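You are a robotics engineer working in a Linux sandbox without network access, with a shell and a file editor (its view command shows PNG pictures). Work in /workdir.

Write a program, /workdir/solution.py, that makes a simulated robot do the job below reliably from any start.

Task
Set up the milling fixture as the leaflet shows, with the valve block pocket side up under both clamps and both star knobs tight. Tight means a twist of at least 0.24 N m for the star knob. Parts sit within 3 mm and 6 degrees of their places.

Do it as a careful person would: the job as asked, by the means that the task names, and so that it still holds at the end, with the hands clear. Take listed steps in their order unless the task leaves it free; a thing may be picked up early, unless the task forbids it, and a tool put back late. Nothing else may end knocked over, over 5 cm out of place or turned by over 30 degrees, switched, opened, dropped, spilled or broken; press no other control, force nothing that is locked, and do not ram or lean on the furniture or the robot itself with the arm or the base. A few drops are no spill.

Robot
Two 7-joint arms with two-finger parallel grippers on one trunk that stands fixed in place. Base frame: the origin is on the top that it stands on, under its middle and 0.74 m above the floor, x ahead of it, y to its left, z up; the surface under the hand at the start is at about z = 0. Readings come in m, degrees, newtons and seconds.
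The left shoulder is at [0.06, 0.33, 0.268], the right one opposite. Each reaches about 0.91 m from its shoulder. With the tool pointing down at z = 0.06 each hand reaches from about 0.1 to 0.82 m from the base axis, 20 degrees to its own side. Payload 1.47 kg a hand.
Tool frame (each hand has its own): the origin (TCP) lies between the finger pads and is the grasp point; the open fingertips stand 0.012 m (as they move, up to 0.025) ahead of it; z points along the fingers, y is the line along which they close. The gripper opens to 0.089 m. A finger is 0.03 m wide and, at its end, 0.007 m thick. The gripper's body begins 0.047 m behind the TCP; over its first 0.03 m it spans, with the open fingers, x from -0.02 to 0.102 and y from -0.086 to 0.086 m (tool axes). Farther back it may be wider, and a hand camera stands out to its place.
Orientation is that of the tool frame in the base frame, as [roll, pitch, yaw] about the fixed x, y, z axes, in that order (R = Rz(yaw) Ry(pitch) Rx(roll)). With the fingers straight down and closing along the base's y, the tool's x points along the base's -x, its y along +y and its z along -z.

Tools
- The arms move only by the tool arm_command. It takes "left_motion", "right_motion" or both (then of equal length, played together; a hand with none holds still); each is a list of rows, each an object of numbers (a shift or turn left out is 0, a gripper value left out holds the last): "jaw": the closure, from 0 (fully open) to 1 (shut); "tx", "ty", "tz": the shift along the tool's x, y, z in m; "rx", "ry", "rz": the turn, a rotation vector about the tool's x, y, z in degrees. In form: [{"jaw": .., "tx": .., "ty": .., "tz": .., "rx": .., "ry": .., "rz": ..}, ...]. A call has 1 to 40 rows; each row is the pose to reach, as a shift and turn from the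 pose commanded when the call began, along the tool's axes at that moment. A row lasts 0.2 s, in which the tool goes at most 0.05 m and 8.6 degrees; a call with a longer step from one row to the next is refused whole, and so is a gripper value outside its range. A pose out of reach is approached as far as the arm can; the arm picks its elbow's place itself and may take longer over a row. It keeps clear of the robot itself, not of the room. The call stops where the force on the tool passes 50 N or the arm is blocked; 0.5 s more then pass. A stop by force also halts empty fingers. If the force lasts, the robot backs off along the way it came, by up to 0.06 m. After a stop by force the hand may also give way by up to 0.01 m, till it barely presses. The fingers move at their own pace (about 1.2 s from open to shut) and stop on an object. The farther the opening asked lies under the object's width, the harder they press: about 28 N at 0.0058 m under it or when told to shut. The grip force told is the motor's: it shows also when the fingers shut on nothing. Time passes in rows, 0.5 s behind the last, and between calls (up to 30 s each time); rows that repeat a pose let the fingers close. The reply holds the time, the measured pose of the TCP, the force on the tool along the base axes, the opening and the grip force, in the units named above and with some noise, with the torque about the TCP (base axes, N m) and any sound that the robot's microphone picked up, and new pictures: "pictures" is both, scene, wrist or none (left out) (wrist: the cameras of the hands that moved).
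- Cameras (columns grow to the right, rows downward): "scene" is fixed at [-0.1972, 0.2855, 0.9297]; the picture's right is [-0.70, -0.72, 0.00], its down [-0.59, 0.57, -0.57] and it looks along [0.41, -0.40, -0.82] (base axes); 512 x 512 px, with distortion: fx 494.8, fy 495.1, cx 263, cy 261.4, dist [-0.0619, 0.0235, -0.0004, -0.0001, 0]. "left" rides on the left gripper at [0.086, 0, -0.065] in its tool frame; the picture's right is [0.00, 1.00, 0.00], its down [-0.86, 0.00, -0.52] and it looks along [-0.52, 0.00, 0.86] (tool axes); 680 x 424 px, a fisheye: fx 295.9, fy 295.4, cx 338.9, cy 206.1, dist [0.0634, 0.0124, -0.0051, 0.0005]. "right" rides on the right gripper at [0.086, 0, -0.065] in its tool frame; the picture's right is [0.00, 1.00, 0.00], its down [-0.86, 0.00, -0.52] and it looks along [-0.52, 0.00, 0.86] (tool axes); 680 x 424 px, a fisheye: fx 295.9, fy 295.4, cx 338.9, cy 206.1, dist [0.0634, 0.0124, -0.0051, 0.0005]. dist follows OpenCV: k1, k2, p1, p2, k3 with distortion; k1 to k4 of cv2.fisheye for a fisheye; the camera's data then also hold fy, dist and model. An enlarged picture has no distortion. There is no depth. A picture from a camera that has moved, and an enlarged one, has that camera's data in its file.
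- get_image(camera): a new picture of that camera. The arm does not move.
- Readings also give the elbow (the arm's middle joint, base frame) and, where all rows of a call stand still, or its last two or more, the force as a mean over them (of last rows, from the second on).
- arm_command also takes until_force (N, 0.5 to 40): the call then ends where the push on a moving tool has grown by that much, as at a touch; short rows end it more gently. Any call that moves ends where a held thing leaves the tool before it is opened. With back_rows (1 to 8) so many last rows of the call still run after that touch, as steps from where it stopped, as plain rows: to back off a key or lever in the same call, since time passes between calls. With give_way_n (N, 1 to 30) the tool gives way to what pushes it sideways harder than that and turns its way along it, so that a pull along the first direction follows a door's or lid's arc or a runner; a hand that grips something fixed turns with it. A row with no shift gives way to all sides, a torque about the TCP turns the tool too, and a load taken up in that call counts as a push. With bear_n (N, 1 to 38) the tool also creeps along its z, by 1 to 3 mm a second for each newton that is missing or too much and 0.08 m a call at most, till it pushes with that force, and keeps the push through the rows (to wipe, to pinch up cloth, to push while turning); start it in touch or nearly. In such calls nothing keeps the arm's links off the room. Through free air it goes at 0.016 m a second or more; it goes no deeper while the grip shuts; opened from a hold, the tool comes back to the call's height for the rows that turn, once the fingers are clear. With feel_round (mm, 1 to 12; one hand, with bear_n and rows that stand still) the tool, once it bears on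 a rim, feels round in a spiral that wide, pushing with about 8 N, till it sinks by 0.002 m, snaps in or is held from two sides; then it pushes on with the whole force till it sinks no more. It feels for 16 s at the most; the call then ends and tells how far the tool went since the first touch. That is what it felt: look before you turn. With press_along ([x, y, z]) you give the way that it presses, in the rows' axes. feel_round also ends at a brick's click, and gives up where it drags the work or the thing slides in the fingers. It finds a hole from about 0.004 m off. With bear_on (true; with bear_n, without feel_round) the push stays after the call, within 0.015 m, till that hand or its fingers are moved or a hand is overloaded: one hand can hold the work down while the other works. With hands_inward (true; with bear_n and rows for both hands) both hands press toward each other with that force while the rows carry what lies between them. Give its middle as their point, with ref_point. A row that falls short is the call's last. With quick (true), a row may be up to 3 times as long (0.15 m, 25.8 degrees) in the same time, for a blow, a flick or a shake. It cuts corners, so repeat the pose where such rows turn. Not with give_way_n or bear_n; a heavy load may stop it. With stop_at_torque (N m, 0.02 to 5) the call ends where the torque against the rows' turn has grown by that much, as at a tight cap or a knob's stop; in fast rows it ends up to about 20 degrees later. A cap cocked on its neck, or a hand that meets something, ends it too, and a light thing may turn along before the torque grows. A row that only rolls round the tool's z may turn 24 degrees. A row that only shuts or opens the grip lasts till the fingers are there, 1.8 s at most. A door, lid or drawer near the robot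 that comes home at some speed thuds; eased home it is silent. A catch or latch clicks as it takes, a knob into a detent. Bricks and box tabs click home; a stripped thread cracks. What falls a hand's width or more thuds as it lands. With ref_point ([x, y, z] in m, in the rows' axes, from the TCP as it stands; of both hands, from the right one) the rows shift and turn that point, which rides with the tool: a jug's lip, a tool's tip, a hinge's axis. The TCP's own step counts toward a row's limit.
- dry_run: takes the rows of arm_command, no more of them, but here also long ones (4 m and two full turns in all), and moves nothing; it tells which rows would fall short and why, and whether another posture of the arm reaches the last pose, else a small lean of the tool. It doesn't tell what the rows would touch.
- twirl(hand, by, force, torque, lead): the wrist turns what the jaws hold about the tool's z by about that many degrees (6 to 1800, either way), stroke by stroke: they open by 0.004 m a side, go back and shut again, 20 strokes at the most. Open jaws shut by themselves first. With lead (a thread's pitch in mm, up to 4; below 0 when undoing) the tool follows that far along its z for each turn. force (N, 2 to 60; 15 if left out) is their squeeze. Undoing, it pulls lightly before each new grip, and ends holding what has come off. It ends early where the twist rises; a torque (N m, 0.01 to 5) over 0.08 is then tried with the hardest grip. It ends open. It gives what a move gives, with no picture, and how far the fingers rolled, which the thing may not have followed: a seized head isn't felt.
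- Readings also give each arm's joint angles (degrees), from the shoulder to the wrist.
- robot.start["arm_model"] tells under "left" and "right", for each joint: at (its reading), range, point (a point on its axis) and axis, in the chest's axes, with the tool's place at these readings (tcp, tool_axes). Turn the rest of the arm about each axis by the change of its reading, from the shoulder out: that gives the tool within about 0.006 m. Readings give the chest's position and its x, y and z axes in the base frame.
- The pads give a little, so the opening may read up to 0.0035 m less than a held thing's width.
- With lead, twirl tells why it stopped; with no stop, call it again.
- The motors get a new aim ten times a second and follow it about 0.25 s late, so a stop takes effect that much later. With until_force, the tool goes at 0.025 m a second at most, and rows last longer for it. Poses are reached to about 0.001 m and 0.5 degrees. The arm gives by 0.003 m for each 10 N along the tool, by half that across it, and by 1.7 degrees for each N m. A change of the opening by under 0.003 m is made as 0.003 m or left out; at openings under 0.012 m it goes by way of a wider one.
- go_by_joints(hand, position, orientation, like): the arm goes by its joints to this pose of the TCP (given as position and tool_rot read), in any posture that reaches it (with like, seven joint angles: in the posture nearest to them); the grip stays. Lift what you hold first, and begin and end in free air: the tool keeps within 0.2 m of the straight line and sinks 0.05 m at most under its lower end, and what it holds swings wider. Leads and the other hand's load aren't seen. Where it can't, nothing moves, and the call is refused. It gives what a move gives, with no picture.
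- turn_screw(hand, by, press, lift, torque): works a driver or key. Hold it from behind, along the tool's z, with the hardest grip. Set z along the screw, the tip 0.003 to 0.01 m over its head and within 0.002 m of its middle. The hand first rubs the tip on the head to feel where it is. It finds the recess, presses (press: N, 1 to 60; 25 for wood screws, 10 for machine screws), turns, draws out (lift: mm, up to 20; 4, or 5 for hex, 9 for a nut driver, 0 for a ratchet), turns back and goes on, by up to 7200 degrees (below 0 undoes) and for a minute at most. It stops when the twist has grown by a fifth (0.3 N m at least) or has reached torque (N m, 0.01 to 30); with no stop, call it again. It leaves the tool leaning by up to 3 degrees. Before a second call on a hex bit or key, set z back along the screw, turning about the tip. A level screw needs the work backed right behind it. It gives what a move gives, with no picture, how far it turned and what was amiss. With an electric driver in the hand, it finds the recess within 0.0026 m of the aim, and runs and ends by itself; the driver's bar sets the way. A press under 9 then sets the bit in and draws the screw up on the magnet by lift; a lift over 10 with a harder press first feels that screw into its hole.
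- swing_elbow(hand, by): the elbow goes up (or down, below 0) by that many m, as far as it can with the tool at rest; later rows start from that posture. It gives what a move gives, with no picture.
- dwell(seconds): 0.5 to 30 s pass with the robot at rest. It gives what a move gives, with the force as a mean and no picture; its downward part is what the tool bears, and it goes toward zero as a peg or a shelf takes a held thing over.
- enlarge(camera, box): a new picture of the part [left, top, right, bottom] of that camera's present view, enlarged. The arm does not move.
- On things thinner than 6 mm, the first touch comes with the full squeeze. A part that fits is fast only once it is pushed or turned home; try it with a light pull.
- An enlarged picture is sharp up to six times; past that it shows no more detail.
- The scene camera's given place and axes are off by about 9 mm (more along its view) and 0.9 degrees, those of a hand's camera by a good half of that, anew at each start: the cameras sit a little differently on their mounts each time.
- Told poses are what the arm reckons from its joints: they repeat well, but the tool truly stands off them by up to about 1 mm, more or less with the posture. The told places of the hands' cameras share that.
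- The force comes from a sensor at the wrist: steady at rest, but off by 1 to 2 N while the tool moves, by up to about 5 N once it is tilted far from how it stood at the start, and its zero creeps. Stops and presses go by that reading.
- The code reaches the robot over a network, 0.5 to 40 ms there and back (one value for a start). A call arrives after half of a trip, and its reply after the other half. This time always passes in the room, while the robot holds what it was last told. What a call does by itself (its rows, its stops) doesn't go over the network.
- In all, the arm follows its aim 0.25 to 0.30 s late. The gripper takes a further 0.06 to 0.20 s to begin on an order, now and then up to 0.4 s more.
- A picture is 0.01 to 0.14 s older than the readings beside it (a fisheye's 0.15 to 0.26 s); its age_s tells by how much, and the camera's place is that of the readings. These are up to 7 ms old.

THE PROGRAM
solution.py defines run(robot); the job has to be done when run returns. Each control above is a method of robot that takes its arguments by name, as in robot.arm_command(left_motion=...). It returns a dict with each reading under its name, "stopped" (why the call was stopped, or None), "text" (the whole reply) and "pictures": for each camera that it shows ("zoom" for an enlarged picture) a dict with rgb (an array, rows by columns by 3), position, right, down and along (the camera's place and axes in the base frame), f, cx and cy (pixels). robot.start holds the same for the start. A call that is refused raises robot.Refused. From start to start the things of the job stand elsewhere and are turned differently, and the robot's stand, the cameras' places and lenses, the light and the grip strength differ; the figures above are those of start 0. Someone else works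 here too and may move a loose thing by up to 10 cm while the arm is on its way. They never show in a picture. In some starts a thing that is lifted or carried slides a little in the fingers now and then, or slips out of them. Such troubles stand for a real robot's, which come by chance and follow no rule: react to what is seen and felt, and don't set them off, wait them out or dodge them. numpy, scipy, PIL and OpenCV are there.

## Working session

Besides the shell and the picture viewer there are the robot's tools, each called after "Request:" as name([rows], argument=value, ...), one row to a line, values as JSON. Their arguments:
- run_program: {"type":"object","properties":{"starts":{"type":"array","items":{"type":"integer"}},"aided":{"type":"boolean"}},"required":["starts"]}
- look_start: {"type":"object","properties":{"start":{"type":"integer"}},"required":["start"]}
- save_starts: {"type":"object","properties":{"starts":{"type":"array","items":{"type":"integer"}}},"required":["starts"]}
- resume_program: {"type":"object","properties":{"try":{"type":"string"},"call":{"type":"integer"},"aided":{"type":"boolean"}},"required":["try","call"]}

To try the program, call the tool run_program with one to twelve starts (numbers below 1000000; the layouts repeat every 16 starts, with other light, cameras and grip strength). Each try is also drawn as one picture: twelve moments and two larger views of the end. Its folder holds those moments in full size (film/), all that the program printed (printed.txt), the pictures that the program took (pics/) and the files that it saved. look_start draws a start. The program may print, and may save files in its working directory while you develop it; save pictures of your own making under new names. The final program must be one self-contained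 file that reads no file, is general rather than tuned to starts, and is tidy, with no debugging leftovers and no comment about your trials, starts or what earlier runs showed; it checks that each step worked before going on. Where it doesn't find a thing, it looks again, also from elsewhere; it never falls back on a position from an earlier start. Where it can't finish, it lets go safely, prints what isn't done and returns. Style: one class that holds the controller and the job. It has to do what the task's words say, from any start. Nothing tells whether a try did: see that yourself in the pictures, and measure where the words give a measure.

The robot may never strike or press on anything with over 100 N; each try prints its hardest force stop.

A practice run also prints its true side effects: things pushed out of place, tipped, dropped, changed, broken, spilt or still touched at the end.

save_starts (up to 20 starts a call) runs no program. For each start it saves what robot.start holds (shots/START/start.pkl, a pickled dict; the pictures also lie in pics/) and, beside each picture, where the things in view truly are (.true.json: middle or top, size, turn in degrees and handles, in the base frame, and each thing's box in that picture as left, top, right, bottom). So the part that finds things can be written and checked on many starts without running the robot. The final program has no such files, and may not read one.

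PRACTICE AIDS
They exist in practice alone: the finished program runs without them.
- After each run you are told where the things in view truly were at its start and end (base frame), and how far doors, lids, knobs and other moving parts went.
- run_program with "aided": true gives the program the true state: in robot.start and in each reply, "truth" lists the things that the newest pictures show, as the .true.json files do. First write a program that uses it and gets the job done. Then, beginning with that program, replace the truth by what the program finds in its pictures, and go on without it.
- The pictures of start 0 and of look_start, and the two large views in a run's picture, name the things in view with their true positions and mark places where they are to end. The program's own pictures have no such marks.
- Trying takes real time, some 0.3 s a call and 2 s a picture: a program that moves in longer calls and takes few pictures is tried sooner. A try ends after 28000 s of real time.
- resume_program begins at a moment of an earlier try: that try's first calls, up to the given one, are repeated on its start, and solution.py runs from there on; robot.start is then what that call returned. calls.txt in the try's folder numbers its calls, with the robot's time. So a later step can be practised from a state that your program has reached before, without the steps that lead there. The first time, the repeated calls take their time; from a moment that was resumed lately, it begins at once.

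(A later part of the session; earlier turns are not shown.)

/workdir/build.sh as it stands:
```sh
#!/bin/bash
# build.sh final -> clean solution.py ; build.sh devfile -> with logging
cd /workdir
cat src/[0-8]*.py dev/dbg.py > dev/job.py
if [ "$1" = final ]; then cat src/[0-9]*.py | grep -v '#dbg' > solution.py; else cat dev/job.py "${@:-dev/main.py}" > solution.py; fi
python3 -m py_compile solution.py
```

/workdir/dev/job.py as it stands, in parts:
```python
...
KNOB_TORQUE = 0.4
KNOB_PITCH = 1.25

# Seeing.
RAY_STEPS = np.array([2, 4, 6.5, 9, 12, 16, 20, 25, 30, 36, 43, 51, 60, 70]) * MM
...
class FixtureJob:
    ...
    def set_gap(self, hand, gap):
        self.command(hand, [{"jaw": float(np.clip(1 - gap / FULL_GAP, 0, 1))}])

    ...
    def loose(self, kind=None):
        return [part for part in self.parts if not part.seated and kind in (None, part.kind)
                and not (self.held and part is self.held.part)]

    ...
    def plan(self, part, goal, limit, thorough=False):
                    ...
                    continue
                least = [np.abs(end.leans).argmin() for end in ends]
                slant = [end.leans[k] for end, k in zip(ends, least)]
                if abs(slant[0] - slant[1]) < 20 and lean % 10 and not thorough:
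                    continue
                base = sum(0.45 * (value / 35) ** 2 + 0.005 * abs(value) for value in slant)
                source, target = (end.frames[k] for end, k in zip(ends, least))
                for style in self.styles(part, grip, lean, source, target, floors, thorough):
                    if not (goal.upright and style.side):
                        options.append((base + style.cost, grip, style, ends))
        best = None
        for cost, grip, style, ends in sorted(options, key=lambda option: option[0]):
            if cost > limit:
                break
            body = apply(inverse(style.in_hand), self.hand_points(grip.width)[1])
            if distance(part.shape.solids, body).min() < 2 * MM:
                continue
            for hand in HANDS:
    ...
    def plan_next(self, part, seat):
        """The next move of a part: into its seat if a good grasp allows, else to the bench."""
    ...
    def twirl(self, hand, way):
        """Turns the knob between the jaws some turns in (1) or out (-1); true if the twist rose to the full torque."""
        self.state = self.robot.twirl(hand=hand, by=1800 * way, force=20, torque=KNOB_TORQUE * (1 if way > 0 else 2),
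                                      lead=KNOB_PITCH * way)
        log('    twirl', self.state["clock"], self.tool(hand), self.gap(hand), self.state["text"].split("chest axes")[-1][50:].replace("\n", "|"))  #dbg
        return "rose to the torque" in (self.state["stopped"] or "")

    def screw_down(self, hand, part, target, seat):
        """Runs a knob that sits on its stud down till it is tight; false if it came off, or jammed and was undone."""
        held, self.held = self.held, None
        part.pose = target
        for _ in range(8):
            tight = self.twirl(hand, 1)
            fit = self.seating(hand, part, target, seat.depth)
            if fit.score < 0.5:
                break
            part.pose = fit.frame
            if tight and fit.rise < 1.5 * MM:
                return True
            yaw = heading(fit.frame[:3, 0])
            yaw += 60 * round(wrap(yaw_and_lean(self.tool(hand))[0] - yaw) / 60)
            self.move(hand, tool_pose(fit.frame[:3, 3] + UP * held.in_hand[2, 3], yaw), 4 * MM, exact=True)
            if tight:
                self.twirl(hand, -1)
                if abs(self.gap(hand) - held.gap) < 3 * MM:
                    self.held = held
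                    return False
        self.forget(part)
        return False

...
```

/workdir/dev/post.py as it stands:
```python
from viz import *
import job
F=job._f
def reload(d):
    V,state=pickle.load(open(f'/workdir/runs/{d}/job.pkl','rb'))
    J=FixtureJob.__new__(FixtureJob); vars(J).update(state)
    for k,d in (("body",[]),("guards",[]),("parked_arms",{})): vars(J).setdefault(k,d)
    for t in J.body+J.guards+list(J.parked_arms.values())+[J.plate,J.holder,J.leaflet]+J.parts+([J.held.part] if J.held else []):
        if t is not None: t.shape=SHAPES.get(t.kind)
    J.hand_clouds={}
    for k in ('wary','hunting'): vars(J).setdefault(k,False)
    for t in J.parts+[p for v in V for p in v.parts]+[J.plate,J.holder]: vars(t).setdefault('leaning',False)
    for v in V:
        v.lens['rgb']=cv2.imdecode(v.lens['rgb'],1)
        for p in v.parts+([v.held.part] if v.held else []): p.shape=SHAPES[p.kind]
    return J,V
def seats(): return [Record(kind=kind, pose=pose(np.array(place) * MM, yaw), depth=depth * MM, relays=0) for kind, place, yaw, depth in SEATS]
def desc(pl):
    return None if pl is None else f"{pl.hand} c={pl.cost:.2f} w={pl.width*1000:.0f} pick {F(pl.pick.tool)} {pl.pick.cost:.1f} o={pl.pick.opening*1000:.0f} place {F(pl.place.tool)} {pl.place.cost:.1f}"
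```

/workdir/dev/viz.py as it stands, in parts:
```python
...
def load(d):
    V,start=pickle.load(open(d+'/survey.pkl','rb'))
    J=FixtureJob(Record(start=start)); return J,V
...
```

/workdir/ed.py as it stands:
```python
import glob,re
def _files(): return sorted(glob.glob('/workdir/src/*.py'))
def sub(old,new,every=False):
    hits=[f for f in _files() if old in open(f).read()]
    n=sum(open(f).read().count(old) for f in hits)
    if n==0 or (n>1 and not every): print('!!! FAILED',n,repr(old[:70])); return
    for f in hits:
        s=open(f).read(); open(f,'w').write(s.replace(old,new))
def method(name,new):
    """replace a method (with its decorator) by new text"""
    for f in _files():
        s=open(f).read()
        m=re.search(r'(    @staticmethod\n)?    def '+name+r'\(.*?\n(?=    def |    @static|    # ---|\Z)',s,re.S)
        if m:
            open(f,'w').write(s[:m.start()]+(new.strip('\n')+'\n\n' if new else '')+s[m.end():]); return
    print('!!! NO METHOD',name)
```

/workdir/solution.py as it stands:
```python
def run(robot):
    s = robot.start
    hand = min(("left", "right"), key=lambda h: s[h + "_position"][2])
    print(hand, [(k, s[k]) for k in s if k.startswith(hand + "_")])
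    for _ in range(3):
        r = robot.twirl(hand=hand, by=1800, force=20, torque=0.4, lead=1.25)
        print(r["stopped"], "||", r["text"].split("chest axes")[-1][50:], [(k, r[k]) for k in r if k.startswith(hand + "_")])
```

Request:
resume_program(try="034_start71", call=593)

```text
start 71: the program ran to its end; ended at 1005 s after 3 calls; force stops 0; side effects: none; picture: runs/035_start71/film.png
truly, at the start (base frame, m): rest button middle [0.466, -0.346, 0.013], turned -46.0 degrees; rest button middle [0.186, -0.623, 0.013], turned 85.0 degrees; rest button middle [0.171, -0.325, 0.013], turned 179.0 degrees; thick locating pin middle [0.113, -0.568, 0.023], turned -118.0 degrees; thin locating pin middle [0.318, -0.495, 0.029], turned -81.0 degrees; tooling ball middle [0.362, -0.683, 0.027], turned 18.0 degrees; valve block middle [0.144, -0.007, 0.012], turned -41.0 degrees; heel post middle [0.136, -0.469, 0.028], turned 119.0 degrees; strap clamp middle [0.361, 0.187, 0.006], turned -22.0 degrees; thick washer middle [0.367, -0.435, 0.032], turned -81.0 degrees; heel post middle [0.326, -0.667, 0.01], turned -7.0 degrees; strap clamp middle [0.149, -0.242, 0.006], turned 93.0 degrees; thick washer middle [0.375, -0.486, 0.032], turned -81.0 degrees; star knob middle [0.305, -0.089, 0.014], turned -131.0 degrees; star knob middle [0.158, -0.16, 0.014], turned 94.0 degrees; leaflet middle [0.595, -0.301, 0.133], turned -89.0 degrees
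truly, at the end (base frame, m): rest button middle [0.262, -0.196, 0.03], turned -86.0 degrees; rest button middle [0.298, -0.196, 0.03], turned -68.0 degrees; thin locating pin middle [0.268, -0.276, 0.039], turned -25.0 degrees; tooling ball middle [0.363, -0.682, 0.027], turned 15.0 degrees; valve block middle [0.28, -0.25, 0.054], turned -90.0 degrees; heel post middle [0.28, -0.134, 0.045], turned -100.0 degrees; strap clamp middle [0.28, -0.34, 0.072], turned -90.0 degrees; thick washer middle [0.28, -0.166, 0.081], turned -20.0 degrees; heel post middle [0.28, -0.366, 0.045], turned 165.0 degrees; strap clamp middle [0.28, -0.16, 0.072], turned 90.0 degrees; thick washer middle [0.28, -0.334, 0.081], turned -50.0 degrees; star knob middle [0.28, -0.166, 0.102], turned -78.0 degrees; star knob middle [0.158, -0.16, 0.014], turned 94.0 degrees; leaflet middle [0.595, -0.301, 0.133], turned -89.0 degrees; fixture parts holder middle [0.322, -0.521, 0.017], turned -81.0 degrees
left [('left_position', [0.2804, -0.1641, 0.1359]), ('left_tool_rot', [-179.9, 0.3, 126.5]), ('left_wrist_force', [0.2, -0.2, 0.4]), ('left_torque', [0.03, 0.03, -0.02]), ('left_finger_gap', 0.0515), ('left_grip_force', 0.0), ('left_joint angles', [21.6, 27.7, 50.4, 107.5, -25.5, 56.4, -150.2]), ('left_elbow', [0.1989, 0.2312, 0.512])]
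the grip shut on nothing || 0]]
fingers rolled: 0.0
strokes: 0
stopped: the grip shut on nothing [('left_position', [0.2819, -0.1644, 0.1399]), ('left_tool_rot', [-179.9, 0.2, 126.6]), ('left_wrist_force', [-0.1, 0.6, 1.5]), ('left_mean force', [-1.84, 0.98, 6.34]), ('left_torque', [0.04, 0.04, -0.03]), ('left_finger_gap', 0.0), ('left_grip_force', 22.7), ('left_joint angles', [21.5, 27.6, 50.6, 106.9, -25.2, 57.2, -150.5]), ('left_elbow', [0.1989, 0.2321, 0.512])]
the grip shut on nothing || 0]]
fingers rolled: 0.0
strokes: 0
stopped: the grip shut on nothing [('left_position', [0.2817, -0.1648, 0.1411]), ('left_tool_rot', [-180.0, -0.6, -53.5]), ('left_wrist_force', [0.0, -0.1, 0.2]), ('left_mean force', [0.11, 0.0, 0.3]), ('left_torque', [0.02, 0.01, -0.03]), ('left_finger_gap', 0.0), ('left_grip_force', 22.9), ('left_joint angles', [46.1, 19.8, 21.9, 108.0, -9.2, 53.3, 18.8]), ('left_elbow', [0.146, 0.212, 0.527])]
the jaws are shut, and hold nothing || 0]]
fingers rolled: 0.0
strokes: 0
stopped: the jaws are shut, and hold nothing [('left_position', [0.2817, -0.1648, 0.1411]), ('left_tool_rot', [-180.0, -0.6, -53.5]), ('left_wrist_force', [0.0, 0.0, 0.3]), ('left_mean force', [0.12, 0.0, 0.31]), ('left_torque', [0.0, 0.0, -0.02]), ('left_finger_gap', 0.0), ('left_grip_force', 22.8), ('left_joint angles', [46.1, 19.8, 21.9, 108.0, -9.2, 53.3, 18.8]), ('left_elbow', [0.146, 0.212, 0.527])]
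```

```bash
cd /workdir; cp /tmp/final_034.py solution.py; cd runs; python3 - <<'EOF'
import glob,cv2,numpy as np,json
fs=sorted(glob.glob('034_start71/pics/*_zoom.png'),key=lambda f:int(f.split('/')[-1].split('_')[0]))
keep=fs[-26:-6]
for f in keep:
    d=json.load(open(f[:-4]+'.json')); print(f,np.round(d['position'],4))
ims=[cv2.putText(cv2.resize(cv2.imread(f),(320,320)),f.split('/')[-1],(5,20),0,0.6,(0,255,255),2) for f in keep]
cv2.imwrite('/workdir/tmp/v71.png',np.vstack([np.hstack(ims[k:k+5]) for k in (0,5,10,15)]))
EOF
grep -h -A1 -E "^[0-9.]+ knob" 033_start*/log.txt | grep knob | grep direct | sed -E 's/.*, <(\[[^]]*\]).*/\1/' | awk '{print $NF}' | sort | uniq -c
```

```text
034_start71/pics/613_zoom.png [ 0.3651 -0.3323  0.1962]
034_start71/pics/624_zoom.png [ 0.2901 -0.173   0.1373]
034_start71/pics/635_zoom.png [ 0.3112 -0.246   0.2223]
034_start71/pics/644_zoom.png [ 0.2285 -0.0965  0.2012]
034_start71/pics/649_zoom.png [ 0.2305 -0.0947  0.2046]
034_start71/pics/654_zoom.png [ 0.3322 -0.2301  0.2065]
034_start71/pics/659_zoom.png [ 0.3325 -0.2309  0.2048]
034_start71/pics/664_zoom.png [ 0.3321 -0.2302  0.205 ]
034_start71/pics/670_zoom.png [ 0.3072 -0.246   0.2051]
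034_start71/pics/675_zoom.png [ 0.3291 -0.234   0.2046]
034_start71/pics/680_zoom.png [ 0.3352 -0.227   0.2048]
034_start71/pics/688_zoom.png [ 0.3404 -0.2651  0.2604]
034_start71/pics/691_zoom.png [ 0.1642 -0.165   0.2604]
034_start71/pics/695_zoom.png [ 0.3328 -0.2327  0.2206]
034_start71/pics/707_zoom.png [ 0.2687 -0.0795  0.1757]
034_start71/pics/711_zoom.png [ 0.2508 -0.2458  0.175 ]
034_start71/pics/718_zoom.png [ 0.2072 -0.2289  0.1293]
034_start71/pics/728_zoom.png [ 0.3362 -0.3975  0.2147]
034_start71/pics/731_zoom.png [ 0.3361 -0.3976  0.2396]
034_start71/pics/741_zoom.png [ 0.2445 -0.2527  0.191 ]
     21 29.3]
      1 34.9]
      3 38.4]
      2 46.8]
```

View /workdir/tmp/v71.png

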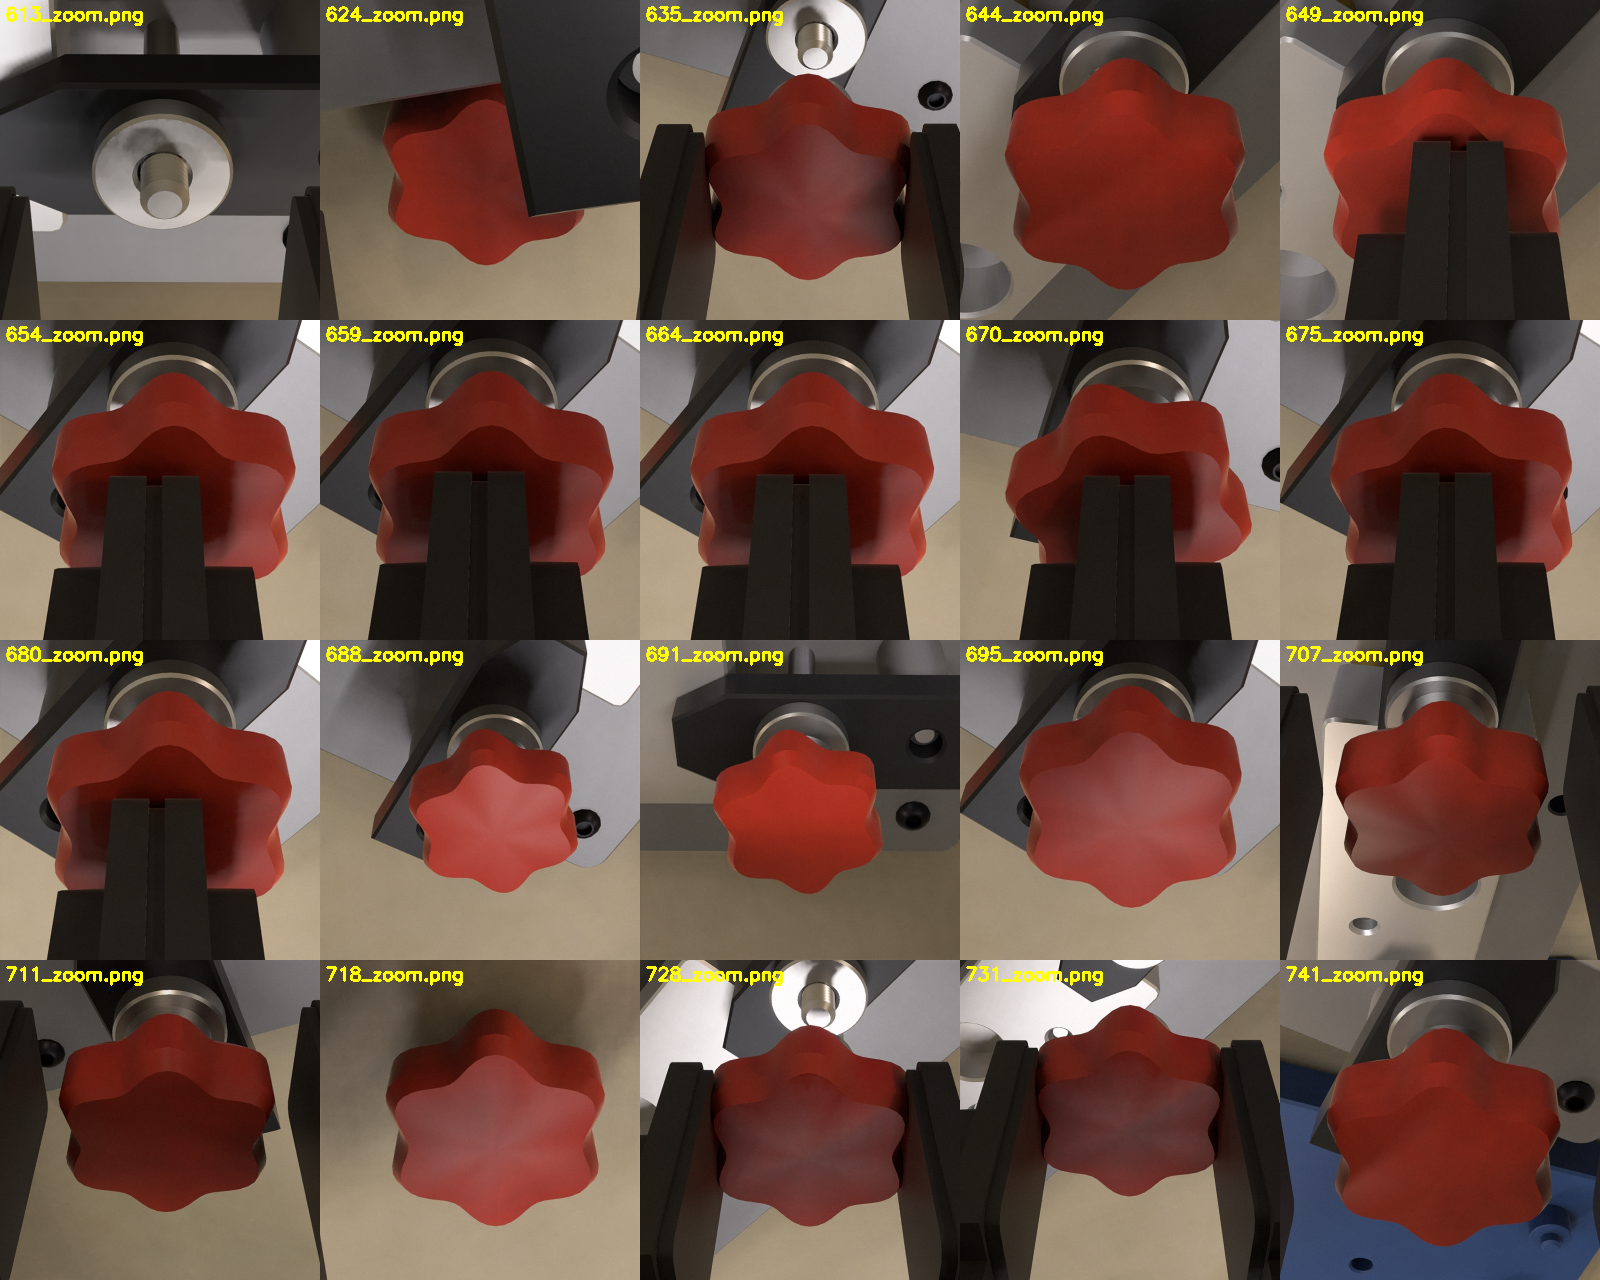

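```bash
cd /workdir; cat > tmp/e.py <<'EOF'
from ed import *
sub('''        part.pose = target
        for _ in range(8):
            tight = self.twirl(hand, 1)
            fit =''','''        part.pose = target
        held.in_hand[2, 3] = KNOB_GRIP
        for _ in range(8):
            tight = self.twirl(hand, 1)
            if self.gap(hand) < held.gap + 0.01:
                self.set_gap(hand, held.gap + 0.016)
            fit =''')
sub('''fit.frame[:3, 3] + UP * held.in_hand[2, 3], yaw)''','''fit.frame[:3, 3] + UP * KNOB_GRIP, yaw)''')
sub('''KNOB_PITCH = 1.25
''','''KNOB_PITCH = 1.25
KNOB_GRIP = 0.03
''')
EOF
PYTHONPATH=. python3 tmp/e.py; grep -h "twirl" runs/033_start*/log.txt | sed -E 's/.*> ([0-9.]+) .*stopped: (.*)/\1 \2/; s/.*> ([0-9.]+) .*strokes.*/\1 none/' | cut -c1-100 | sort | uniq -c | sort -rn | head -30; grep -h "twirl" runs/033_start*/log.txt | head -8 | cut -c1-330; grep -h -B3 -A22 "knob.*direct.* 46.8\]" runs/033_start*/log.txt | grep -E "twirl|seating|knob" | cut -c1-260
```

```text
     30 0.0512 none
     15 0.0512 the twist at the wrist rose to the torque asked for
      8 0.0511 none
      5 0 the jaws are shut, and hold nothing
      4 0.0515 none
      4 0.0513 none
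      4 0.0511 the twist at the wrist rose to the torque asked for
      4 0 the grip shut on nothing
      2 0.0516 none
      2 0.0515 the twist at the wrist rose to the torque asked for
      2 0.0513 the twist at the wrist rose to the torque asked for
      1 0.0516 the twist at the wrist rose to the torque asked for
    twirl 1113 <[280.9 233.4 121.5] yaw 129.3 lean -0.1> 0.0512 0]]|fingers rolled: 1110.0|strokes: 7
    twirl 1181 <[280.2 234.  118.5] yaw 129.1 lean 0.1> 0.0512 0]]|fingers rolled: 900.0|strokes: 6
    twirl 1220 <[280.  233.7 117.7] yaw -74.2 lean 0.0> 0.0512 0]]|fingers rolled: 183.0|strokes: 4|stopped: the twist at the wrist rose to the torque asked for
    twirl 1372 <[279.9  67.1 118.1] yaw -88.6 lean -0.1> 0.0512 0]]|fingers rolled: 1050.0|strokes: 7
    twirl 1441 <[280.   66.3 113.5] yaw -89.0 lean 0.3> 0.0512 0]]|fingers rolled: 900.0|strokes: 6
    twirl 1482 <[280.1  66.8 112.6] yaw 59.4 lean -0.4> 0.0512 0]]|fingers rolled: 258.0|strokes: 4|stopped: the twist at the wrist rose to the torque asked for
    twirl 813.8 <[ 279.8 -165.6  126.3] yaw 135.5 lean 0.2> 0.0515 0]]|fingers rolled: 1050.0|strokes: 7
    twirl 880.1 <[ 279.9 -166.   125.4] yaw 104.9 lean 0.6> 0.0515 0]]|fingers rolled: 930.0|strokes: 6
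  seating [0.5412 0.1296 1.1255] {score=0.8946 share=0.9475 length=176.6}
966.7 knob <[305.  -90.1   0. ] yaw 19.9 z [-0. -0.  1.]> (left, direct, 3.338, <[305.  -90.1  46.8] yaw -100.1 lean -0.0>, 0.0457, <[-0.   0.  46.8] yaw 0.0 lean 0.0>)
990.2 knob <[305.  -89.9   0. ] yaw 19.3 z [-0. -0.  1.]> (left, direct, 3.52, <[305.  -89.9  46.8] yaw 79.3 lean 0.0>, 0.0457, <[-0.   0.  46.8] yaw 0.0 lean 0.0>)
    twirl 1054 <[ 276.6 -167.6  143.7] yaw -81.4 lean 0.3> 0 0]]|fingers rolled: 190.0|strokes: 2|stopped: the grip shut on nothing
  seating [ 0.2355 -0.395   6.3121] {score=0.8303 share=0.579 length=113.7}
    twirl 1061 <[ 278.  -164.6  143.3] yaw -83.8 lean -0.3> 0 0]]|fingers rolled: 0.0|strokes: 0|stopped: the jaws are shut, and hold nothing
  seating [ 0.2823 -0.3701  6.2997] {score=0.8445 share=0.6339 length=123.6}
    twirl 1086 <[ 278.5 -164.4  144.2] yaw -75.9 lean -0.8> 0 0]]|fingers rolled: 170.0|strokes: 2|stopped: the grip shut on nothing
```

```bash
cd /workdir; f=$(grep -l "knob.*direct.* 46.8\]" runs/033_start*/log.txt); echo $f; grep -A75 -m1 "knob.*direct.* 46.8\]" $f | grep -vE "guess|view|snap" | cut -c1-230; grep -h -E "AHEAD" runs/033_start*/log.txt | cut -c1-200; ./build.sh
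```

```text
runs/033_start55/log.txt
966.7 knob <[305.  -90.1   0. ] yaw 19.9 z [-0. -0.  1.]> (left, direct, 3.338, <[305.  -90.1  46.8] yaw -100.1 lean -0.0>, 0.0457, <[-0.   0.  46.8] yaw 0.0 lean 0.0>)
  hover <[305.  -89.9   0. ] yaw 19.3 z [-0. -0.  1.]> [0.0071 0.2531 0.021 ] {score=0.6352 share=0.5734 length=112}
    feel_to [-0.0087 -0.4281  6.7151] stopped in row 4 (left hand): the force on the tool changed  (0, -0.1, 0.4)
990.2 knob <[305.  -89.9   0. ] yaw 19.3 z [-0. -0.  1.]> (left, direct, 3.52, <[305.  -89.9  46.8] yaw 79.3 lean 0.0>, 0.0457, <[-0.   0.  46.8] yaw 0.0 lean 0.0>)
  hover <[305.4 -89.2   0.2] yaw 19.1 z [0. 0. 1.]> [0.388  0.6992 0.1479] {score=0.7906 share=1 length=194.4}
    feel_to [-0.9967  0.5727 -0.4328] None (0.1, -0.3, -0.3)
  grip 0.0343 0.0347 21.2 (0.1, -0.4, -0.2)
    feel_to [-0.1  0.6 -0.3] None (0, 0, -1.1)
  place {tool=<[ 279.4 -166.5  131. ] yaw -70.0 lean -0.0> cost=0.01089 index=20 opening=0.0513 target=<[ 279.6 -166.9   83.9] yaw -70.0 z [-0. -0.  1.]>}
  in hand [ 1.1694  0.5933  0.3225  0.0961 -1.0079 -0.0789] 0.8226 0.8226
  plate [-0.2288  0.2893  0.    ] {score=0.6581 share=0.04152 length=69.76}
    feel_to [ 0.165  -0.2694 12.3887] stopped in row 8 (left hand): the force on the tool changed  (0.2, -0.2, -0.3)
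    feel [-0.635  -0.3694  7.5887] 01, 0.0001, 1.0]]
    twirl 1054 <[ 276.6 -167.6  143.7] yaw -81.4 lean 0.3> 0 0]]|fingers rolled: 190.0|strokes: 2|stopped: the grip shut on nothing
  seating [ 0.2355 -0.395   6.3121] {score=0.8303 share=0.579 length=113.7}
    twirl 1061 <[ 278.  -164.6  143.3] yaw -83.8 lean -0.3> 0 0]]|fingers rolled: 0.0|strokes: 0|stopped: the jaws are shut, and hold nothing
  seating [ 0.2823 -0.3701  6.2997] {score=0.8445 share=0.6339 length=123.6}
    twirl 1086 <[ 278.5 -164.4  144.2] yaw -75.9 lean -0.8> 0 0]]|fingers rolled: 170.0|strokes: 2|stopped: the grip shut on nothing
  seating [ 0.2539 -0.6225  6.4273] {score=0.805 share=0.6527 length=134.5}
    twirl 1093 <[ 278.7 -164.4  143. ] yaw -86.2 lean -0.1> 0 0]]|fingers rolled: 0.0|strokes: 0|stopped: the jaws are shut, and hold nothing
  seating [ 0.258  -0.2289  6.4106] {score=0.8551 share=0.592 length=113.5}
    twirl 1100 <[ 279.1 -164.3  143.3] yaw -88.6 lean -0.3> 0 0]]|fingers rolled: 0.0|strokes: 0|stopped: the jaws are shut, and hold nothing
  seating [ 0.2276 -0.5375  6.3914] {score=0.8557 share=0.5897 length=116.7}
    twirl 1107 <[ 278.5 -164.7  143.2] yaw -88.6 lean -0.3> 0 0]]|fingers rolled: 0.0|strokes: 0|stopped: the jaws are shut, and hold nothing
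  seating [ 0.246  -0.4446  5.9402] {score=0.8628 share=0.5864 length=115}
    twirl 1114 <[ 278.6 -164.1  143.2] yaw -87.9 lean -0.1> 0 0]]|fingers rolled: 0.0|strokes: 0|stopped: the jaws are shut, and hold nothing
  seating [ 0.2225 -0.4577  6.1423] {score=0.8561 share=0.5964 length=117.1}
    twirl 1140 <[ 278.2 -163.7  143.9] yaw -77.8 lean -0.5> 0 0]]|fingers rolled: 170.0|strokes: 2|stopped: the grip shut on nothing
  seating [ 0.2799 -0.9359  6.9273] {score=0.8168 share=0.6697 length=138.2}
  seating [-0.2341 -0.8499  7.3682] {score=0.9111 share=1 length=201.6}
  seating [0.9006 0.3367 7.4182] {score=0.8998 share=1 length=200.3}
1155 knob <[ 280.5 -166.8   91.5] yaw 91.3 z [0.004 0.004 1.   ]> (left, direct, 0.9729, <[ 280.6 -166.6  120.8] yaw -88.7 lean 0.2>, 0.0517, <[-0.   0.  29.3] yaw 0.0 lean 0.0>)
  hover <[ 279.4 -168.2   91.7] yaw 91.5 z [0.004 0.004 1.   ]> [-1.1367 -1.3974  0.2258] {score=0.8794 share=1 length=196}
    feel_to [ 0.4921  0.227  -0.4891] None (0.1, -0.1, -0.6)
  grip 0.0343 0.0347 20.4 (2, -0.2, -0.2)
    feel_to [  0.1   0.  -28. ] stopped in row 4 (left hand): the force on the tool changed  (0.6, 0, -0.4)
    twirl 1241 <[ 279.5 -166.1  118. ] yaw 131.1 lean 0.3> 0.0511 0]]|fingers rolled: 1040.0|strokes: 7
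  seating [-0.4986  0.6886  3.2973] {score=0.7883 share=0.9864 length=192.8}
    twirl 1308 <[ 279.9 -166.   113.7] yaw 101.7 lean 0.7> 0.0511 0]]|fingers rolled: 930.0|strokes: 6
  seating [-0.1148  0.9635  0.0237] {score=0.7807 share=0.9863 length=193.2}
    twirl 1336 <[ 280.3 -166.3  113.5] yaw -49.1 lean -0.1> 0.0511 0]]|fingers rolled: 26.0|strokes: 2|stopped: the twist at the wrist rose to the torque asked for
  seating [ 0.6023 -0.7622 -0.2142] {score=0.785 share=0.9856 length=193.3}
  AHEAD knob <[177.4 330.5   0. ] yaw 46.5 z [ 0. -0.  1.]> None (4.403, left, <[178.8 330.2  35.4] yaw -13.5 lean -30.0>)
  AHEAD clamp <[109.6 -33.2  -0. ] yaw 66.6 z [ 0. -0.  1.]> None (4.977, left, <[109.3 -33.1  22.5] yaw -23.4 lean -20.0>)
  AHEAD post <[ 296.3 -307.6   10. ] yaw 7.4 z [ 0.999 -0.054  0.   ]> None None
```

Request:
run_program(starts=[71,87])

```text
start 71: the program ran to its end; ended at 1464 s after 734 calls; force stops 0; side effects: none; picture: runs/036_start71/film.png
truly, at the start (base frame, m): rest button middle [0.466, -0.346, 0.013], turned -46.0 degrees; rest button middle [0.186, -0.623, 0.013], turned 85.0 degrees; rest button middle [0.171, -0.325, 0.013], turned 179.0 degrees; thick locating pin middle [0.113, -0.568, 0.023], turned -118.0 degrees; thin locating pin middle [0.318, -0.495, 0.029], turned -81.0 degrees; tooling ball middle [0.362, -0.683, 0.027], turned 18.0 degrees; valve block middle [0.144, -0.007, 0.012], turned -41.0 degrees; heel post middle [0.136, -0.469, 0.028], turned 119.0 degrees; strap clamp middle [0.361, 0.187, 0.006], turned -22.0 degrees; thick washer middle [0.367, -0.435, 0.032], turned -81.0 degrees; heel post middle [0.326, -0.667, 0.01], turned -7.0 degrees; strap clamp middle [0.149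, -0.242, 0.006], turned 93.0 degrees; thick washer middle [0.375, -0.486, 0.032], turned -81.0 degrees; star knob middle [0.305, -0.089, 0.014], turned -131.0 degrees; star knob middle [0.158, -0.16, 0.014], turned 94.0 degrees; leaflet middle [0.595, -0.301, 0.133], turned -89.0 degrees
truly, at the end (base frame, m): rest button middle [0.262, -0.196, 0.03], turned -86.0 degrees; rest button middle [0.28, -0.304, 0.029], turned -145.0 degrees; rest button middle [0.298, -0.196, 0.029], turned -68.0 degrees; thick locating pin middle [0.268, -0.226, 0.039], turned -68.0 degrees; thin locating pin middle [0.268, -0.276, 0.039], turned -21.0 degrees; tooling ball middle [0.336, -0.25, 0.044], turned 66.0 degrees; valve block middle [0.28, -0.25, 0.054], turned -90.0 degrees; heel post middle [0.28, -0.134, 0.045], turned 96.0 degrees; strap clamp middle [0.28, -0.34, 0.072], turned -90.0 degrees; thick washer middle [0.28, -0.166, 0.081], turned -20.0 degrees; heel post middle [0.28, -0.366, 0.045], turned 166.0 degrees; strap clamp middle [0.28, -0.16, 0.072], turned 90.0 degrees; thick washer middle [0.28, -0.334, 0.081], turned -50.0 degrees; star knob middle [0.28, -0.166, 0.098], turned -153.0 degrees; star knob middle [0.28, -0.334, 0.098], turned -153.0 degrees
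The fixture is set up and both knobs are tight.
seated 15 views 111 cpu 203 MB 404 {'SLIPPED': 3, 'RELAY': 3, 'NOT THERE': 2, 'NOT OUT': 2, ' feel [': 6, 'in hand again': 1}

start 87: the program ran to its end; ended at 1324 s after 645 calls; force stops 0; side effects: none; picture: runs/036_start87/film.png
truly, at the start (base frame, m): rest button middle [0.466, -0.346, 0.013], turned -46.0 degrees; rest button middle [0.186, -0.623, 0.013], turned 85.0 degrees; rest button middle [0.171, -0.325, 0.013], turned 179.0 degrees; thick locating pin middle [0.113, -0.568, 0.023], turned -118.0 degrees; thin locating pin middle [0.318, -0.495, 0.029], turned -81.0 degrees; tooling ball middle [0.362, -0.683, 0.027], turned 18.0 degrees; valve block middle [0.144, -0.007, 0.012], turned -41.0 degrees; heel post middle [0.136, -0.469, 0.028], turned 119.0 degrees; strap clamp middle [0.361, 0.187, 0.006], turned -22.0 degrees; thick washer middle [0.367, -0.435, 0.032], turned -81.0 degrees; heel post middle [0.326, -0.667, 0.01], turned -7.0 degrees; strap clamp middle [0.149, -0.242, 0.006], turned 93.0 degrees; thick washer middle [0.375, -0.486, 0.032], turned -81.0 degrees; star knob middle [0.305, -0.089, 0.014], turned -131.0 degrees; star knob middle [0.158, -0.16, 0.014], turned 94.0 degrees; leaflet middle [0.595, -0.301, 0.133], turned -89.0 degrees
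truly, at the end (base frame, m): rest button middle [0.262, -0.196, 0.03], turned -85.0 degrees; rest button middle [0.28, -0.304, 0.029], turned -155.0 degrees; rest button middle [0.298, -0.196, 0.03], turned -69.0 degrees; thick locating pin middle [0.268, -0.226, 0.039], turned -68.0 degrees; thin locating pin middle [0.268, -0.276, 0.039], turned -20.0 degrees; tooling ball middle [0.336, -0.25, 0.044], turned 77.0 degrees; valve block middle [0.28, -0.25, 0.054], turned -90.0 degrees; heel post middle [0.28, -0.134, 0.045], turned -100.0 degrees; strap clamp middle [0.28, -0.34, 0.072], turned -90.0 degrees; thick washer middle [0.28, -0.166, 0.081], turned -20.0 degrees; heel post middle [0.28, -0.366, 0.045], turned 164.0 degrees; strap clamp middle [0.28, -0.16, 0.072], turned 90.0 degrees; thick washer middle [0.28, -0.334, 0.081], turned -50.0 degrees; star knob middle [0.28, -0.166, 0.098], turned -142.0 degrees; star knob middle [0.28, -0.334, 0.098], turned 98.0 degrees
The fixture is set up and both knobs are tight.
seated 15 views 98 cpu 171 MB 396 {'RELAY': 3, 'NOT THERE': 1, 'NOT OUT': 1, 'NO ROUTE': 1, ' feel [': 4, 'FREE': 1, 'in hand again': 1}
```

```bash
cd /workdir; for s in 71 87; do echo == $s; grep -E "NOT |NO ROUTE|FREE|STOP|SLIPPED" runs/036_start$s/log.txt | cut -c1-330; grep -A200 -m1 -E "^[0-9.]+ knob" runs/036_start$s/log.txt | grep -vE "guess|view|snap|place|plate" | cut -c1-210; done
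```

```text
== 71
    NOT OUT left <[ 274.2 -137.8  392.6] yaw -49.7 lean -0.9> <[ 273.  -137.1  391. ] yaw -49.8 lean -0.9>
    NOT THERE left <[ 274.2 -137.8  392.6] yaw -49.7 lean -0.9> <[-130.1  659.1  340. ] yaw 136.3 lean 0.0> (61, 10.2, 4.9, 77.1, -0.5, 93.5, 16.1) 
    STOP 504.6 stopped in row 3 (right hand): it sank and bears again, or is held from two sides; the commanded pose is now the measured one <[ 270.5 -274.3   63.3] yaw 29.9 lean -20.0>
    STOP 590.2 stopped in row 3 (right hand): the held thing left the tool; the commanded pose is now the measured one <[ 140.6 -473.9  136.2] yaw -59.7 lean -29.9>
  SLIPPED 593.9 [ 0.1374 -0.4681  0.1202]
    STOP 630.7 stopped in row 5 (right hand): the held thing left the tool; the commanded pose is now the measured one <[  28.2 -555.7  137.1] yaw -145.6 lean -40.1>
  SLIPPED 634.4 [ 0.0442 -0.5447  0.1171]
    NOT OUT right <[362.8 188.6 120.2] yaw -22.2 lean -0.2> <[362.1 187.2 118.7] yaw -22.2 lean -0.2>
    NOT THERE right <[362.8 188.6 120.2] yaw -22.2 lean -0.2> <[ 280.8 -339.7  136.9] yaw -89.9 lean -0.1> (65.3, 31.3, -7, 92.4, 4.6, 56.6, 79) 
    STOP 907.3 stopped in row 3 (right hand): it sank and bears again, or is held from two sides; the commanded pose is now the measured one <[ 280.3 -334.4  104.8] yaw 0.1 lean 1.3>
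    STOP 959.6 stopped in row 3 (left hand): the held thing left the tool; the commanded pose is now the measured one <[ 277.2 -165.2  144.1] yaw -69.1 lean -0.8>
  SLIPPED 963.3 [ 0.2782 -0.1647  0.1109]
914.9 knob <[305.  -87.4   0. ] yaw 19.6 z [-0. -0.  1.]> (left, direct, 3.348, <[305.  -87.4  46.8] yaw -100.4 lean -0.0>, 0.0457, <[-0.   0.  46.8] yaw 0.0 lean 0.0>)
  hover <[305.5 -88.1   0. ] yaw 19.1 z [-0. -0.  1.]> [ 0.4797 -0.7126  0.0346] {score=0.7831 share=0.5979 length=117.3}
    feel_to [ 0.5969 -0.3516 -0.5029] None (0.2, 0, 0.5)
  grip 0.0347 0.0347 28.1 (0.1, -0.1, 0.4)
    feel_to [ 0.2 -0.3  0.1] None (0.1, -0.1, 0)
  in hand [ 0.2991 -0.4167  0.0306  0.1517 -0.4038  0.106 ] 0.8253 0.8253
    feel_to [ 0.5138 -0.1275 12.4193] stopped in row 8 (left hand): the force on the tool changed  (1, 0.4, 0.7)
    STOP 959.6 stopped in row 3 (left hand): the held thing left the tool; the commanded pose is now the measured one <[ 277.2 -165.2  144.1] yaw -69.1 lean -0.8>
    feel [-2.4862 -0.5275 12.7193] 0]]|stopped in row 3 (left hand): the held thing left the tool; the commanded pose is now the measured one
  SLIPPED 963.3 [ 0.2782 -0.1647  0.1109]
  seating [ 0.105  -0.9718  8.1274] {score=0.8729 share=1 length=203.1}
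  seating [0.8266 0.3829 8.0062] {score=0.8775 share=1 length=202.9}
970.3 knob <[ 281.4 -165.    92.2] yaw 112.8 z [0.003 0.004 1.   ]> (left, direct, 0.9368, <[ 281.5 -164.9  121.5] yaw -67.2 lean 0.1>, 0.0517, <[-0.   0.  29.3] yaw 0.0 lean 0.0>)
  hover <[ 280.7 -166.8   92.3] yaw 112.9 z [0.003 0.004 1.   ]> [-0.6738 -1.8117  0.1448] {score=0.8803 share=1 length=194.5}
    feel_to [ 0.2023  0.2088 -0.4074] None (0.4, 0, 0.5)
  grip 0.0345 0.0347 27.7 (0, -0.2, 0.8)
    feel_to [-0.4  0.5 -0.3] None (0.2, 0, 0)
  in hand [-0.2386 -0.5571  0.3324  0.1666  0.0873  0.0066] 0.6546 0.6546
    feel_to [ 0.0352 -1.1728 13.4193] stopped in row 8 (left hand): the force on the tool changed  (0.3, -3.9, 0.1)
    feel [-0.0648 -0.9728  8.1193] 0]]
    twirl 1082 <[ 279.9 -166.2  118.6] yaw 107.2 lean -0.1> 0.0513 0]]|fingers rolled: 1080.0|strokes: 7
  seating [-0.1609  0.4929  3.9461] {score=0.7892 share=1 length=196.8}
    twirl 1151 <[ 280.  -166.1  116.2] yaw 106.2 lean -0.4> 0.0513 0]]|fingers rolled: 900.0|strokes: 6
  seating [-0.274   0.4095  0.5245] {score=0.7855 share=1 length=196.7}
    twirl 1191 <[ 280.  -165.6  114.9] yaw -62.3 lean -0.7> 0.0513 0]]|fingers rolled: 207.0|strokes: 4|stopped: the twist at the wrist rose to the torque asked for
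  seating [-0.0572 -0.6886 -0.8768] {score=0.799 share=1 length=198}
1195 knob <[ 158.3 -158.6    0. ] yaw 3.8 z [ 0. -0.  1.]> (left, direct, 1.832, <[ 158.3 -158.6   29.3] yaw -176.2 lean 0.0>, 0.0517, <[-0.   0.  29.3] yaw 0.0 lean 0.0>)
  hover <[ 158.7 -158.8    0.1] yaw 3.8 z [-0.  0.  1.]> [ 0.4142 -0.2469  0.0764] {score=0.7863 share=1 length=194.1}
    feel_to [ 0.4315 -0.9716 -0.1457] None (0, 0.1, 0.2)
  grip 0.0345 0.0347 27.6 (0.2, 0, 0.8)
    feel_to [-0.2  0.5 -0.4] None (0, -0.1, -0.2)
  in hand [ 0.9053 -0.7336  0.1707  0.1063 -0.3186 -0.0571] 0.7916 0.7916
    feel_to [ 0.5773 -0.1487 12.312 ] stopped in row 9 (left hand): the force on the tool changed  (0.4, 0, 0.6)
    feel [ 0.2773 -0.0487  6.212 ] 001, 1.0]]
    twirl 1310 <[ 279.8 -333.   117.8] yaw 119.1 lean 0.3> 0.0513 0]]|fingers rolled: 1120.0|strokes: 7
  seating [0.1657 0.8345 3.7967] {score=0.781 share=1 length=196.5}
    twirl 1379 <[ 279.7 -333.7  116.4] yaw 118.8 lean -0.1> 0.0513 0]]|fingers rolled: 900.0|strokes: 6
  seating [0.0105 0.8651 0.8948] {score=0.7788 share=1 length=198.2}
    twirl 1409 <[ 279.4 -333.9  114.3] yaw 177.5 lean -0.2> 0.0513 0]]|fingers rolled: 134.0|strokes: 3|stopped: the twist at the wrist rose to the torque asked for
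  seating [-0.3332  0.206   0.1803] {score=0.7347 share=1 length=196.3}
1413 ball <[ 363.7 -681.6    0. ] yaw 0.0 z [ 0. -0.  1.]> (right, direct, 1.846, <[ 365.7 -684.    42.5] yaw -50.0 lean -10.0>, 0.03, <[ 4.3  0.  42.4] yaw 0.0 lean -10.0>)
  hover <[ 364.7 -681.9    0.1] yaw -0.0 z [-0. -0.  1.]> [ 1.0023 -0.2777  0.0554] {score=0.772 share=1 length=233.9}
    feel_to [-0.2066 -0.454  -0.0023] None (0.3, -0.3, 0.3)
  grip 0.0179 0.018 27.9 (0.2, -0.1, 0.6)
    feel_to [-0.4  0.4  0.2] None (0.1, -0.2, -0.4)
  in hand [ 0.3624  0.0968  0.3738 -0.228   0.4613  0.0348] 0.699 0.699
    feel_to [-0.0266 -0.4324  5.2741] stopped in row 13 (right hand): the force on the tool change (-0.1, 0, 0.6)
  seating [ 0.6471 -0.1736  0.3867] {score=0.6901 share=0.8689 length=194.4}
  seating [ 0.6613 -0.0229  0.6336] {score=0.7879 share=0.8911 length=208.2}
== 87
    STOP 506.4 stopped in row 3 (right hand): it sank and bears again, or is held from two sides; the commanded pose is now the measured one <[ 269.5 -275.9   63.1] yaw 30.2 lean -19.4>
    NO ROUTE left <[146.  -9.  38.] yaw -40.4 lean -10.1> <[ 279.6 -251.9  105.2] yaw -90.0 lean -10.0>
    FREE left <[146.  -9.  38.] yaw -40.4 lean -10.1> <[238.2 109.3 158. ] yaw -40.4 lean -5.1>
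    NOT OUT left <[ 279.8 -332.8  139.2] yaw -171.2 lean 0.1> <[ 276.2 -268.2  218.4] yaw -171.2 lean 0.1>
    NOT THERE left <[ 279.8 -332.8  139.2] yaw -171.2 lean 0.1> <[-129.8  659.1  340. ] yaw 28.0 lean 0.0> (60.8, 57.2, 24.7, 48.3, -20.9, 77.7, -91.9) 
    STOP 1310 stopped in row 3 (right hand): it sank and bears again, or is held from two sides; the commanded pose is now the measured one <[ 338.8 -250.3   60.6] yaw 1.1 lean -10.6>
802.5 knob <[304.6 -87.2  -0. ] yaw 19.2 z [-0.  0.  1.]> (left, direct, 3.026, <[304.6 -87.2  38.4] yaw -100.8 lean -0.0>, 0.0457, <[-0.   0.  38.4] yaw 0.0 lean 0.0>)
  hover <[304.8 -88.6   0.1] yaw 19.1 z [ 0. -0.  1.]> [ 0.2049 -1.334   0.0602] {score=0.7867 share=0.5517 length=108.8}
    feel_to [-0.0372 -0.0432  0.1817] None (-0.7, 0.3, 0.2)
  grip 0.0346 0.0347 28.6 (-1.2, 1.1, 2.8)
    feel_to [ 0.3  0.  -1.5] None (-0.8, 0.4, -0.5)
  in hand [-0.5492  0.5281 -0.6872 -0.1014 -0.075   0.0651] 0.7058 0.7058
    feel_to [-0.0869 -0.879  15.049 ] stopped in row 3 (left hand): the force on the tool changed  (0.3, -1.9, -0.3)
    feel [ 0.7131 -1.479   7.549 ] 0.0, 1.0]]
    twirl 923.3 <[ 281.  -167.   128.2] yaw 129.0 lean 0.9> 0.0515 0]]|fingers rolled: 1060.0|strokes: 7
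  seating [-0.2266  0.4365  4.1183] {score=0.7458 share=1 length=198}
    twirl 992.5 <[ 280.2 -166.1  115.2] yaw 98.9 lean -0.9> 0.0512 0]]|fingers rolled: 930.0|strokes: 6
  seating [0.518  0.597  0.5957] {score=0.7295 share=1 length=199}
    twirl 1032 <[ 280.2 -165.8  113.9] yaw -111.1 lean -0.5> 0.0512 0]]|fingers rolled: 182.0|strokes: 4|stopped: the twist at the wrist rose to the torque asked for
  seating [-0.0319 -1.1153 -0.1706] {score=0.7961 share=1 length=196.4}
1037 knob <[ 157.7 -158.3    0. ] yaw 3.6 z [ 0. -0.  1.]> (left, direct, 1.802, <[ 157.7 -158.3   39.1] yaw -56.4 lean -0.0>, 0.0517, <[-0.   0.  39.1] yaw 0.0 lean 0.0>)
  hover <[ 158.  -159.8    0. ] yaw 4.0 z [ 0. -0.  1.]> [ 0.3878 -1.5108  0.0377] {score=0.8242 share=1 length=194.3}
    feel_to [-0.147   0.4145 -0.1047] None (-0.8, 0.8, 0.5)
  grip 0.0346 0.0347 27.9 (-1, 0.8, 0.8)
    feel_to [ 0.   0.2 -0.2] None (-1.1, 1.1, -0.2)
  in hand [ 0.7934 -0.2168  0.0257 -0.1258 -0.6517  0.0674] 0.723 0.723
    feel_to [ 0.7735  0.1055 12.8124] stopped in row 9 (left hand): the force on the tool changed  (-0.4, 0.2, 0.6)
    feel [0.3735 0.1055 6.5124] 01, 0.0001, 1.0]]
    twirl 1151 <[ 279.4 -333.8  127.8] yaw 118.9 lean 0.8> 0.0515 0]]|fingers rolled: 1150.0|strokes: 7
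  seating [-0.255   0.7345  3.2877] {score=0.776 share=1 length=197.8}
    twirl 1221 <[ 280.9 -334.6  115.5] yaw 118.3 lean 0.7> 0.0512 0]]|fingers rolled: 900.0|strokes: 6
  seating [-0.4468  1.0532  0.4669] {score=0.7361 share=1 length=199.6}
    twirl 1251 <[ 280.2 -333.9  113.8] yaw -171.2 lean 0.1> 0.0512 0]]|fingers rolled: 132.0|strokes: 3|stopped: the twist at the wrist rose to the torque asked for
  seating [-0.765   0.4579 -0.3213] {score=0.7141 share=1 length=199.4}
1255 ball <[ 361.5 -682.1   -0. ] yaw 0.0 z [-0. -0.  1.]> (right, direct, 1.856, <[ 363.5 -684.5   42.5] yaw -50.0 lean -10.0>, 0.03, <[ 4.3  0.  42.4] yaw 0.0 lean -10.0>)
    NOT OUT left <[ 279.8 -332.8  139.2] yaw -171.2 lean 0.1> <[ 276.2 -268.2  218.4] yaw -171.2 lean 0.1>
    NOT THERE left <[ 279.8 -332.8  139.2] yaw -171.2 lean 0.1> <[-129.8  659.1  340. ] yaw 28.0 lean 0.0> (60.8, 57.2, 24.7, 48.3, -20.9, 77.7, -91.9) 
  hover <[ 361.9 -682.3    0.1] yaw -0.0 z [ 0. -0.  1.]> [ 0.3934 -0.2487  0.1049] {score=0.7431 share=1 length=233.6}
    feel_to [-0.2331 -0.1009 -0.4215] None (-1.7, 0, 0.6)
  grip 0.0179 0.018 28.3 (-0.9, -0.2, 0.2)
    feel_to [ 0.2 -0.6 -0.6] None (-0.6, 0, -0.8)
  in hand [ 0.3472 -0.6953  0.8368  0.0428  0.2469 -0.0026] 0.6827 0.6827
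    feel_to [ 0.0215 -0.1901 15.9249] stopped in row 7 (right hand): the force on the tool changed (-1.3, 0, -0.6)
    STOP 1310 stopped in row 3 (right hand): it sank and bears again, or is held from two sides; the commanded pose is now the measured one <[ 338.8 -250.3   60.6] yaw 1.1 lean -10.6>
    feel [ 0.2215 -0.5901 -0.0751] 0]]|stopped in row 3 (right hand): it sank and bears again, or is held from two sides; the commanded pose is now the measured one
  seating [ 0.7753 -0.6819  0.3623] {score=0.6578 share=0.8685 length=192.1}
  seating [ 0.8316 -0.2557  0.7171] {score=0.7647 share=0.8931 length=208.6}
```

```bash
cd /workdir; cat > tmp/e.py <<'EOF'
from ed import *
sub('''                    if not (goal.upright and style.side):
                        options.append((base + style.cost, grip, style, ends))''','''                    shallow = goal.upright and style.in_hand[2, 3] > KNOB_GRIP + 0.011
                    if not (goal.upright and style.side):
                        options.append((base + style.cost + 5 * shallow, grip, style, ends))''')
EOF
PYTHONPATH=. python3 tmp/e.py; ./build.sh; cd dev; cat > t7.py <<'EOF'
from post import *
J,V=reload('036_start71')
k=[i for i,v in enumerate(V) if sum(p.seated for p in v.parts)==12][0]
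J.parts=V[k].parts; J.held=None; J.failures=[]
s=seats()[12]
for p in J.loose('knob'):
    pl=J.plan_next(p,s); print(F(p.pose),pl.hand,pl.goal.seat is not None,pl.cost,F(pl.tool),F(pl.in_hand))
EOF
python3 t7.py
```

```text
<[ 158.3 -158.6    0. ] yaw 3.8 z [ 0. -0.  1.]> left True 1.341338711779642 <[ 158.3 -158.6   38.4] yaw -56.2 lean -0.0> <[-0.   0.  38.4] yaw 0.0 lean 0.0>
<[305.  -87.4   0. ] yaw 19.6 z [-0. -0.  1.]> right False 2.411384972927623 <[306.9 -77.   32.6] yaw 79.6 lean -20.0> <[ 1.2  0.  34.3] yaw 0.0 lean -20.0>
```

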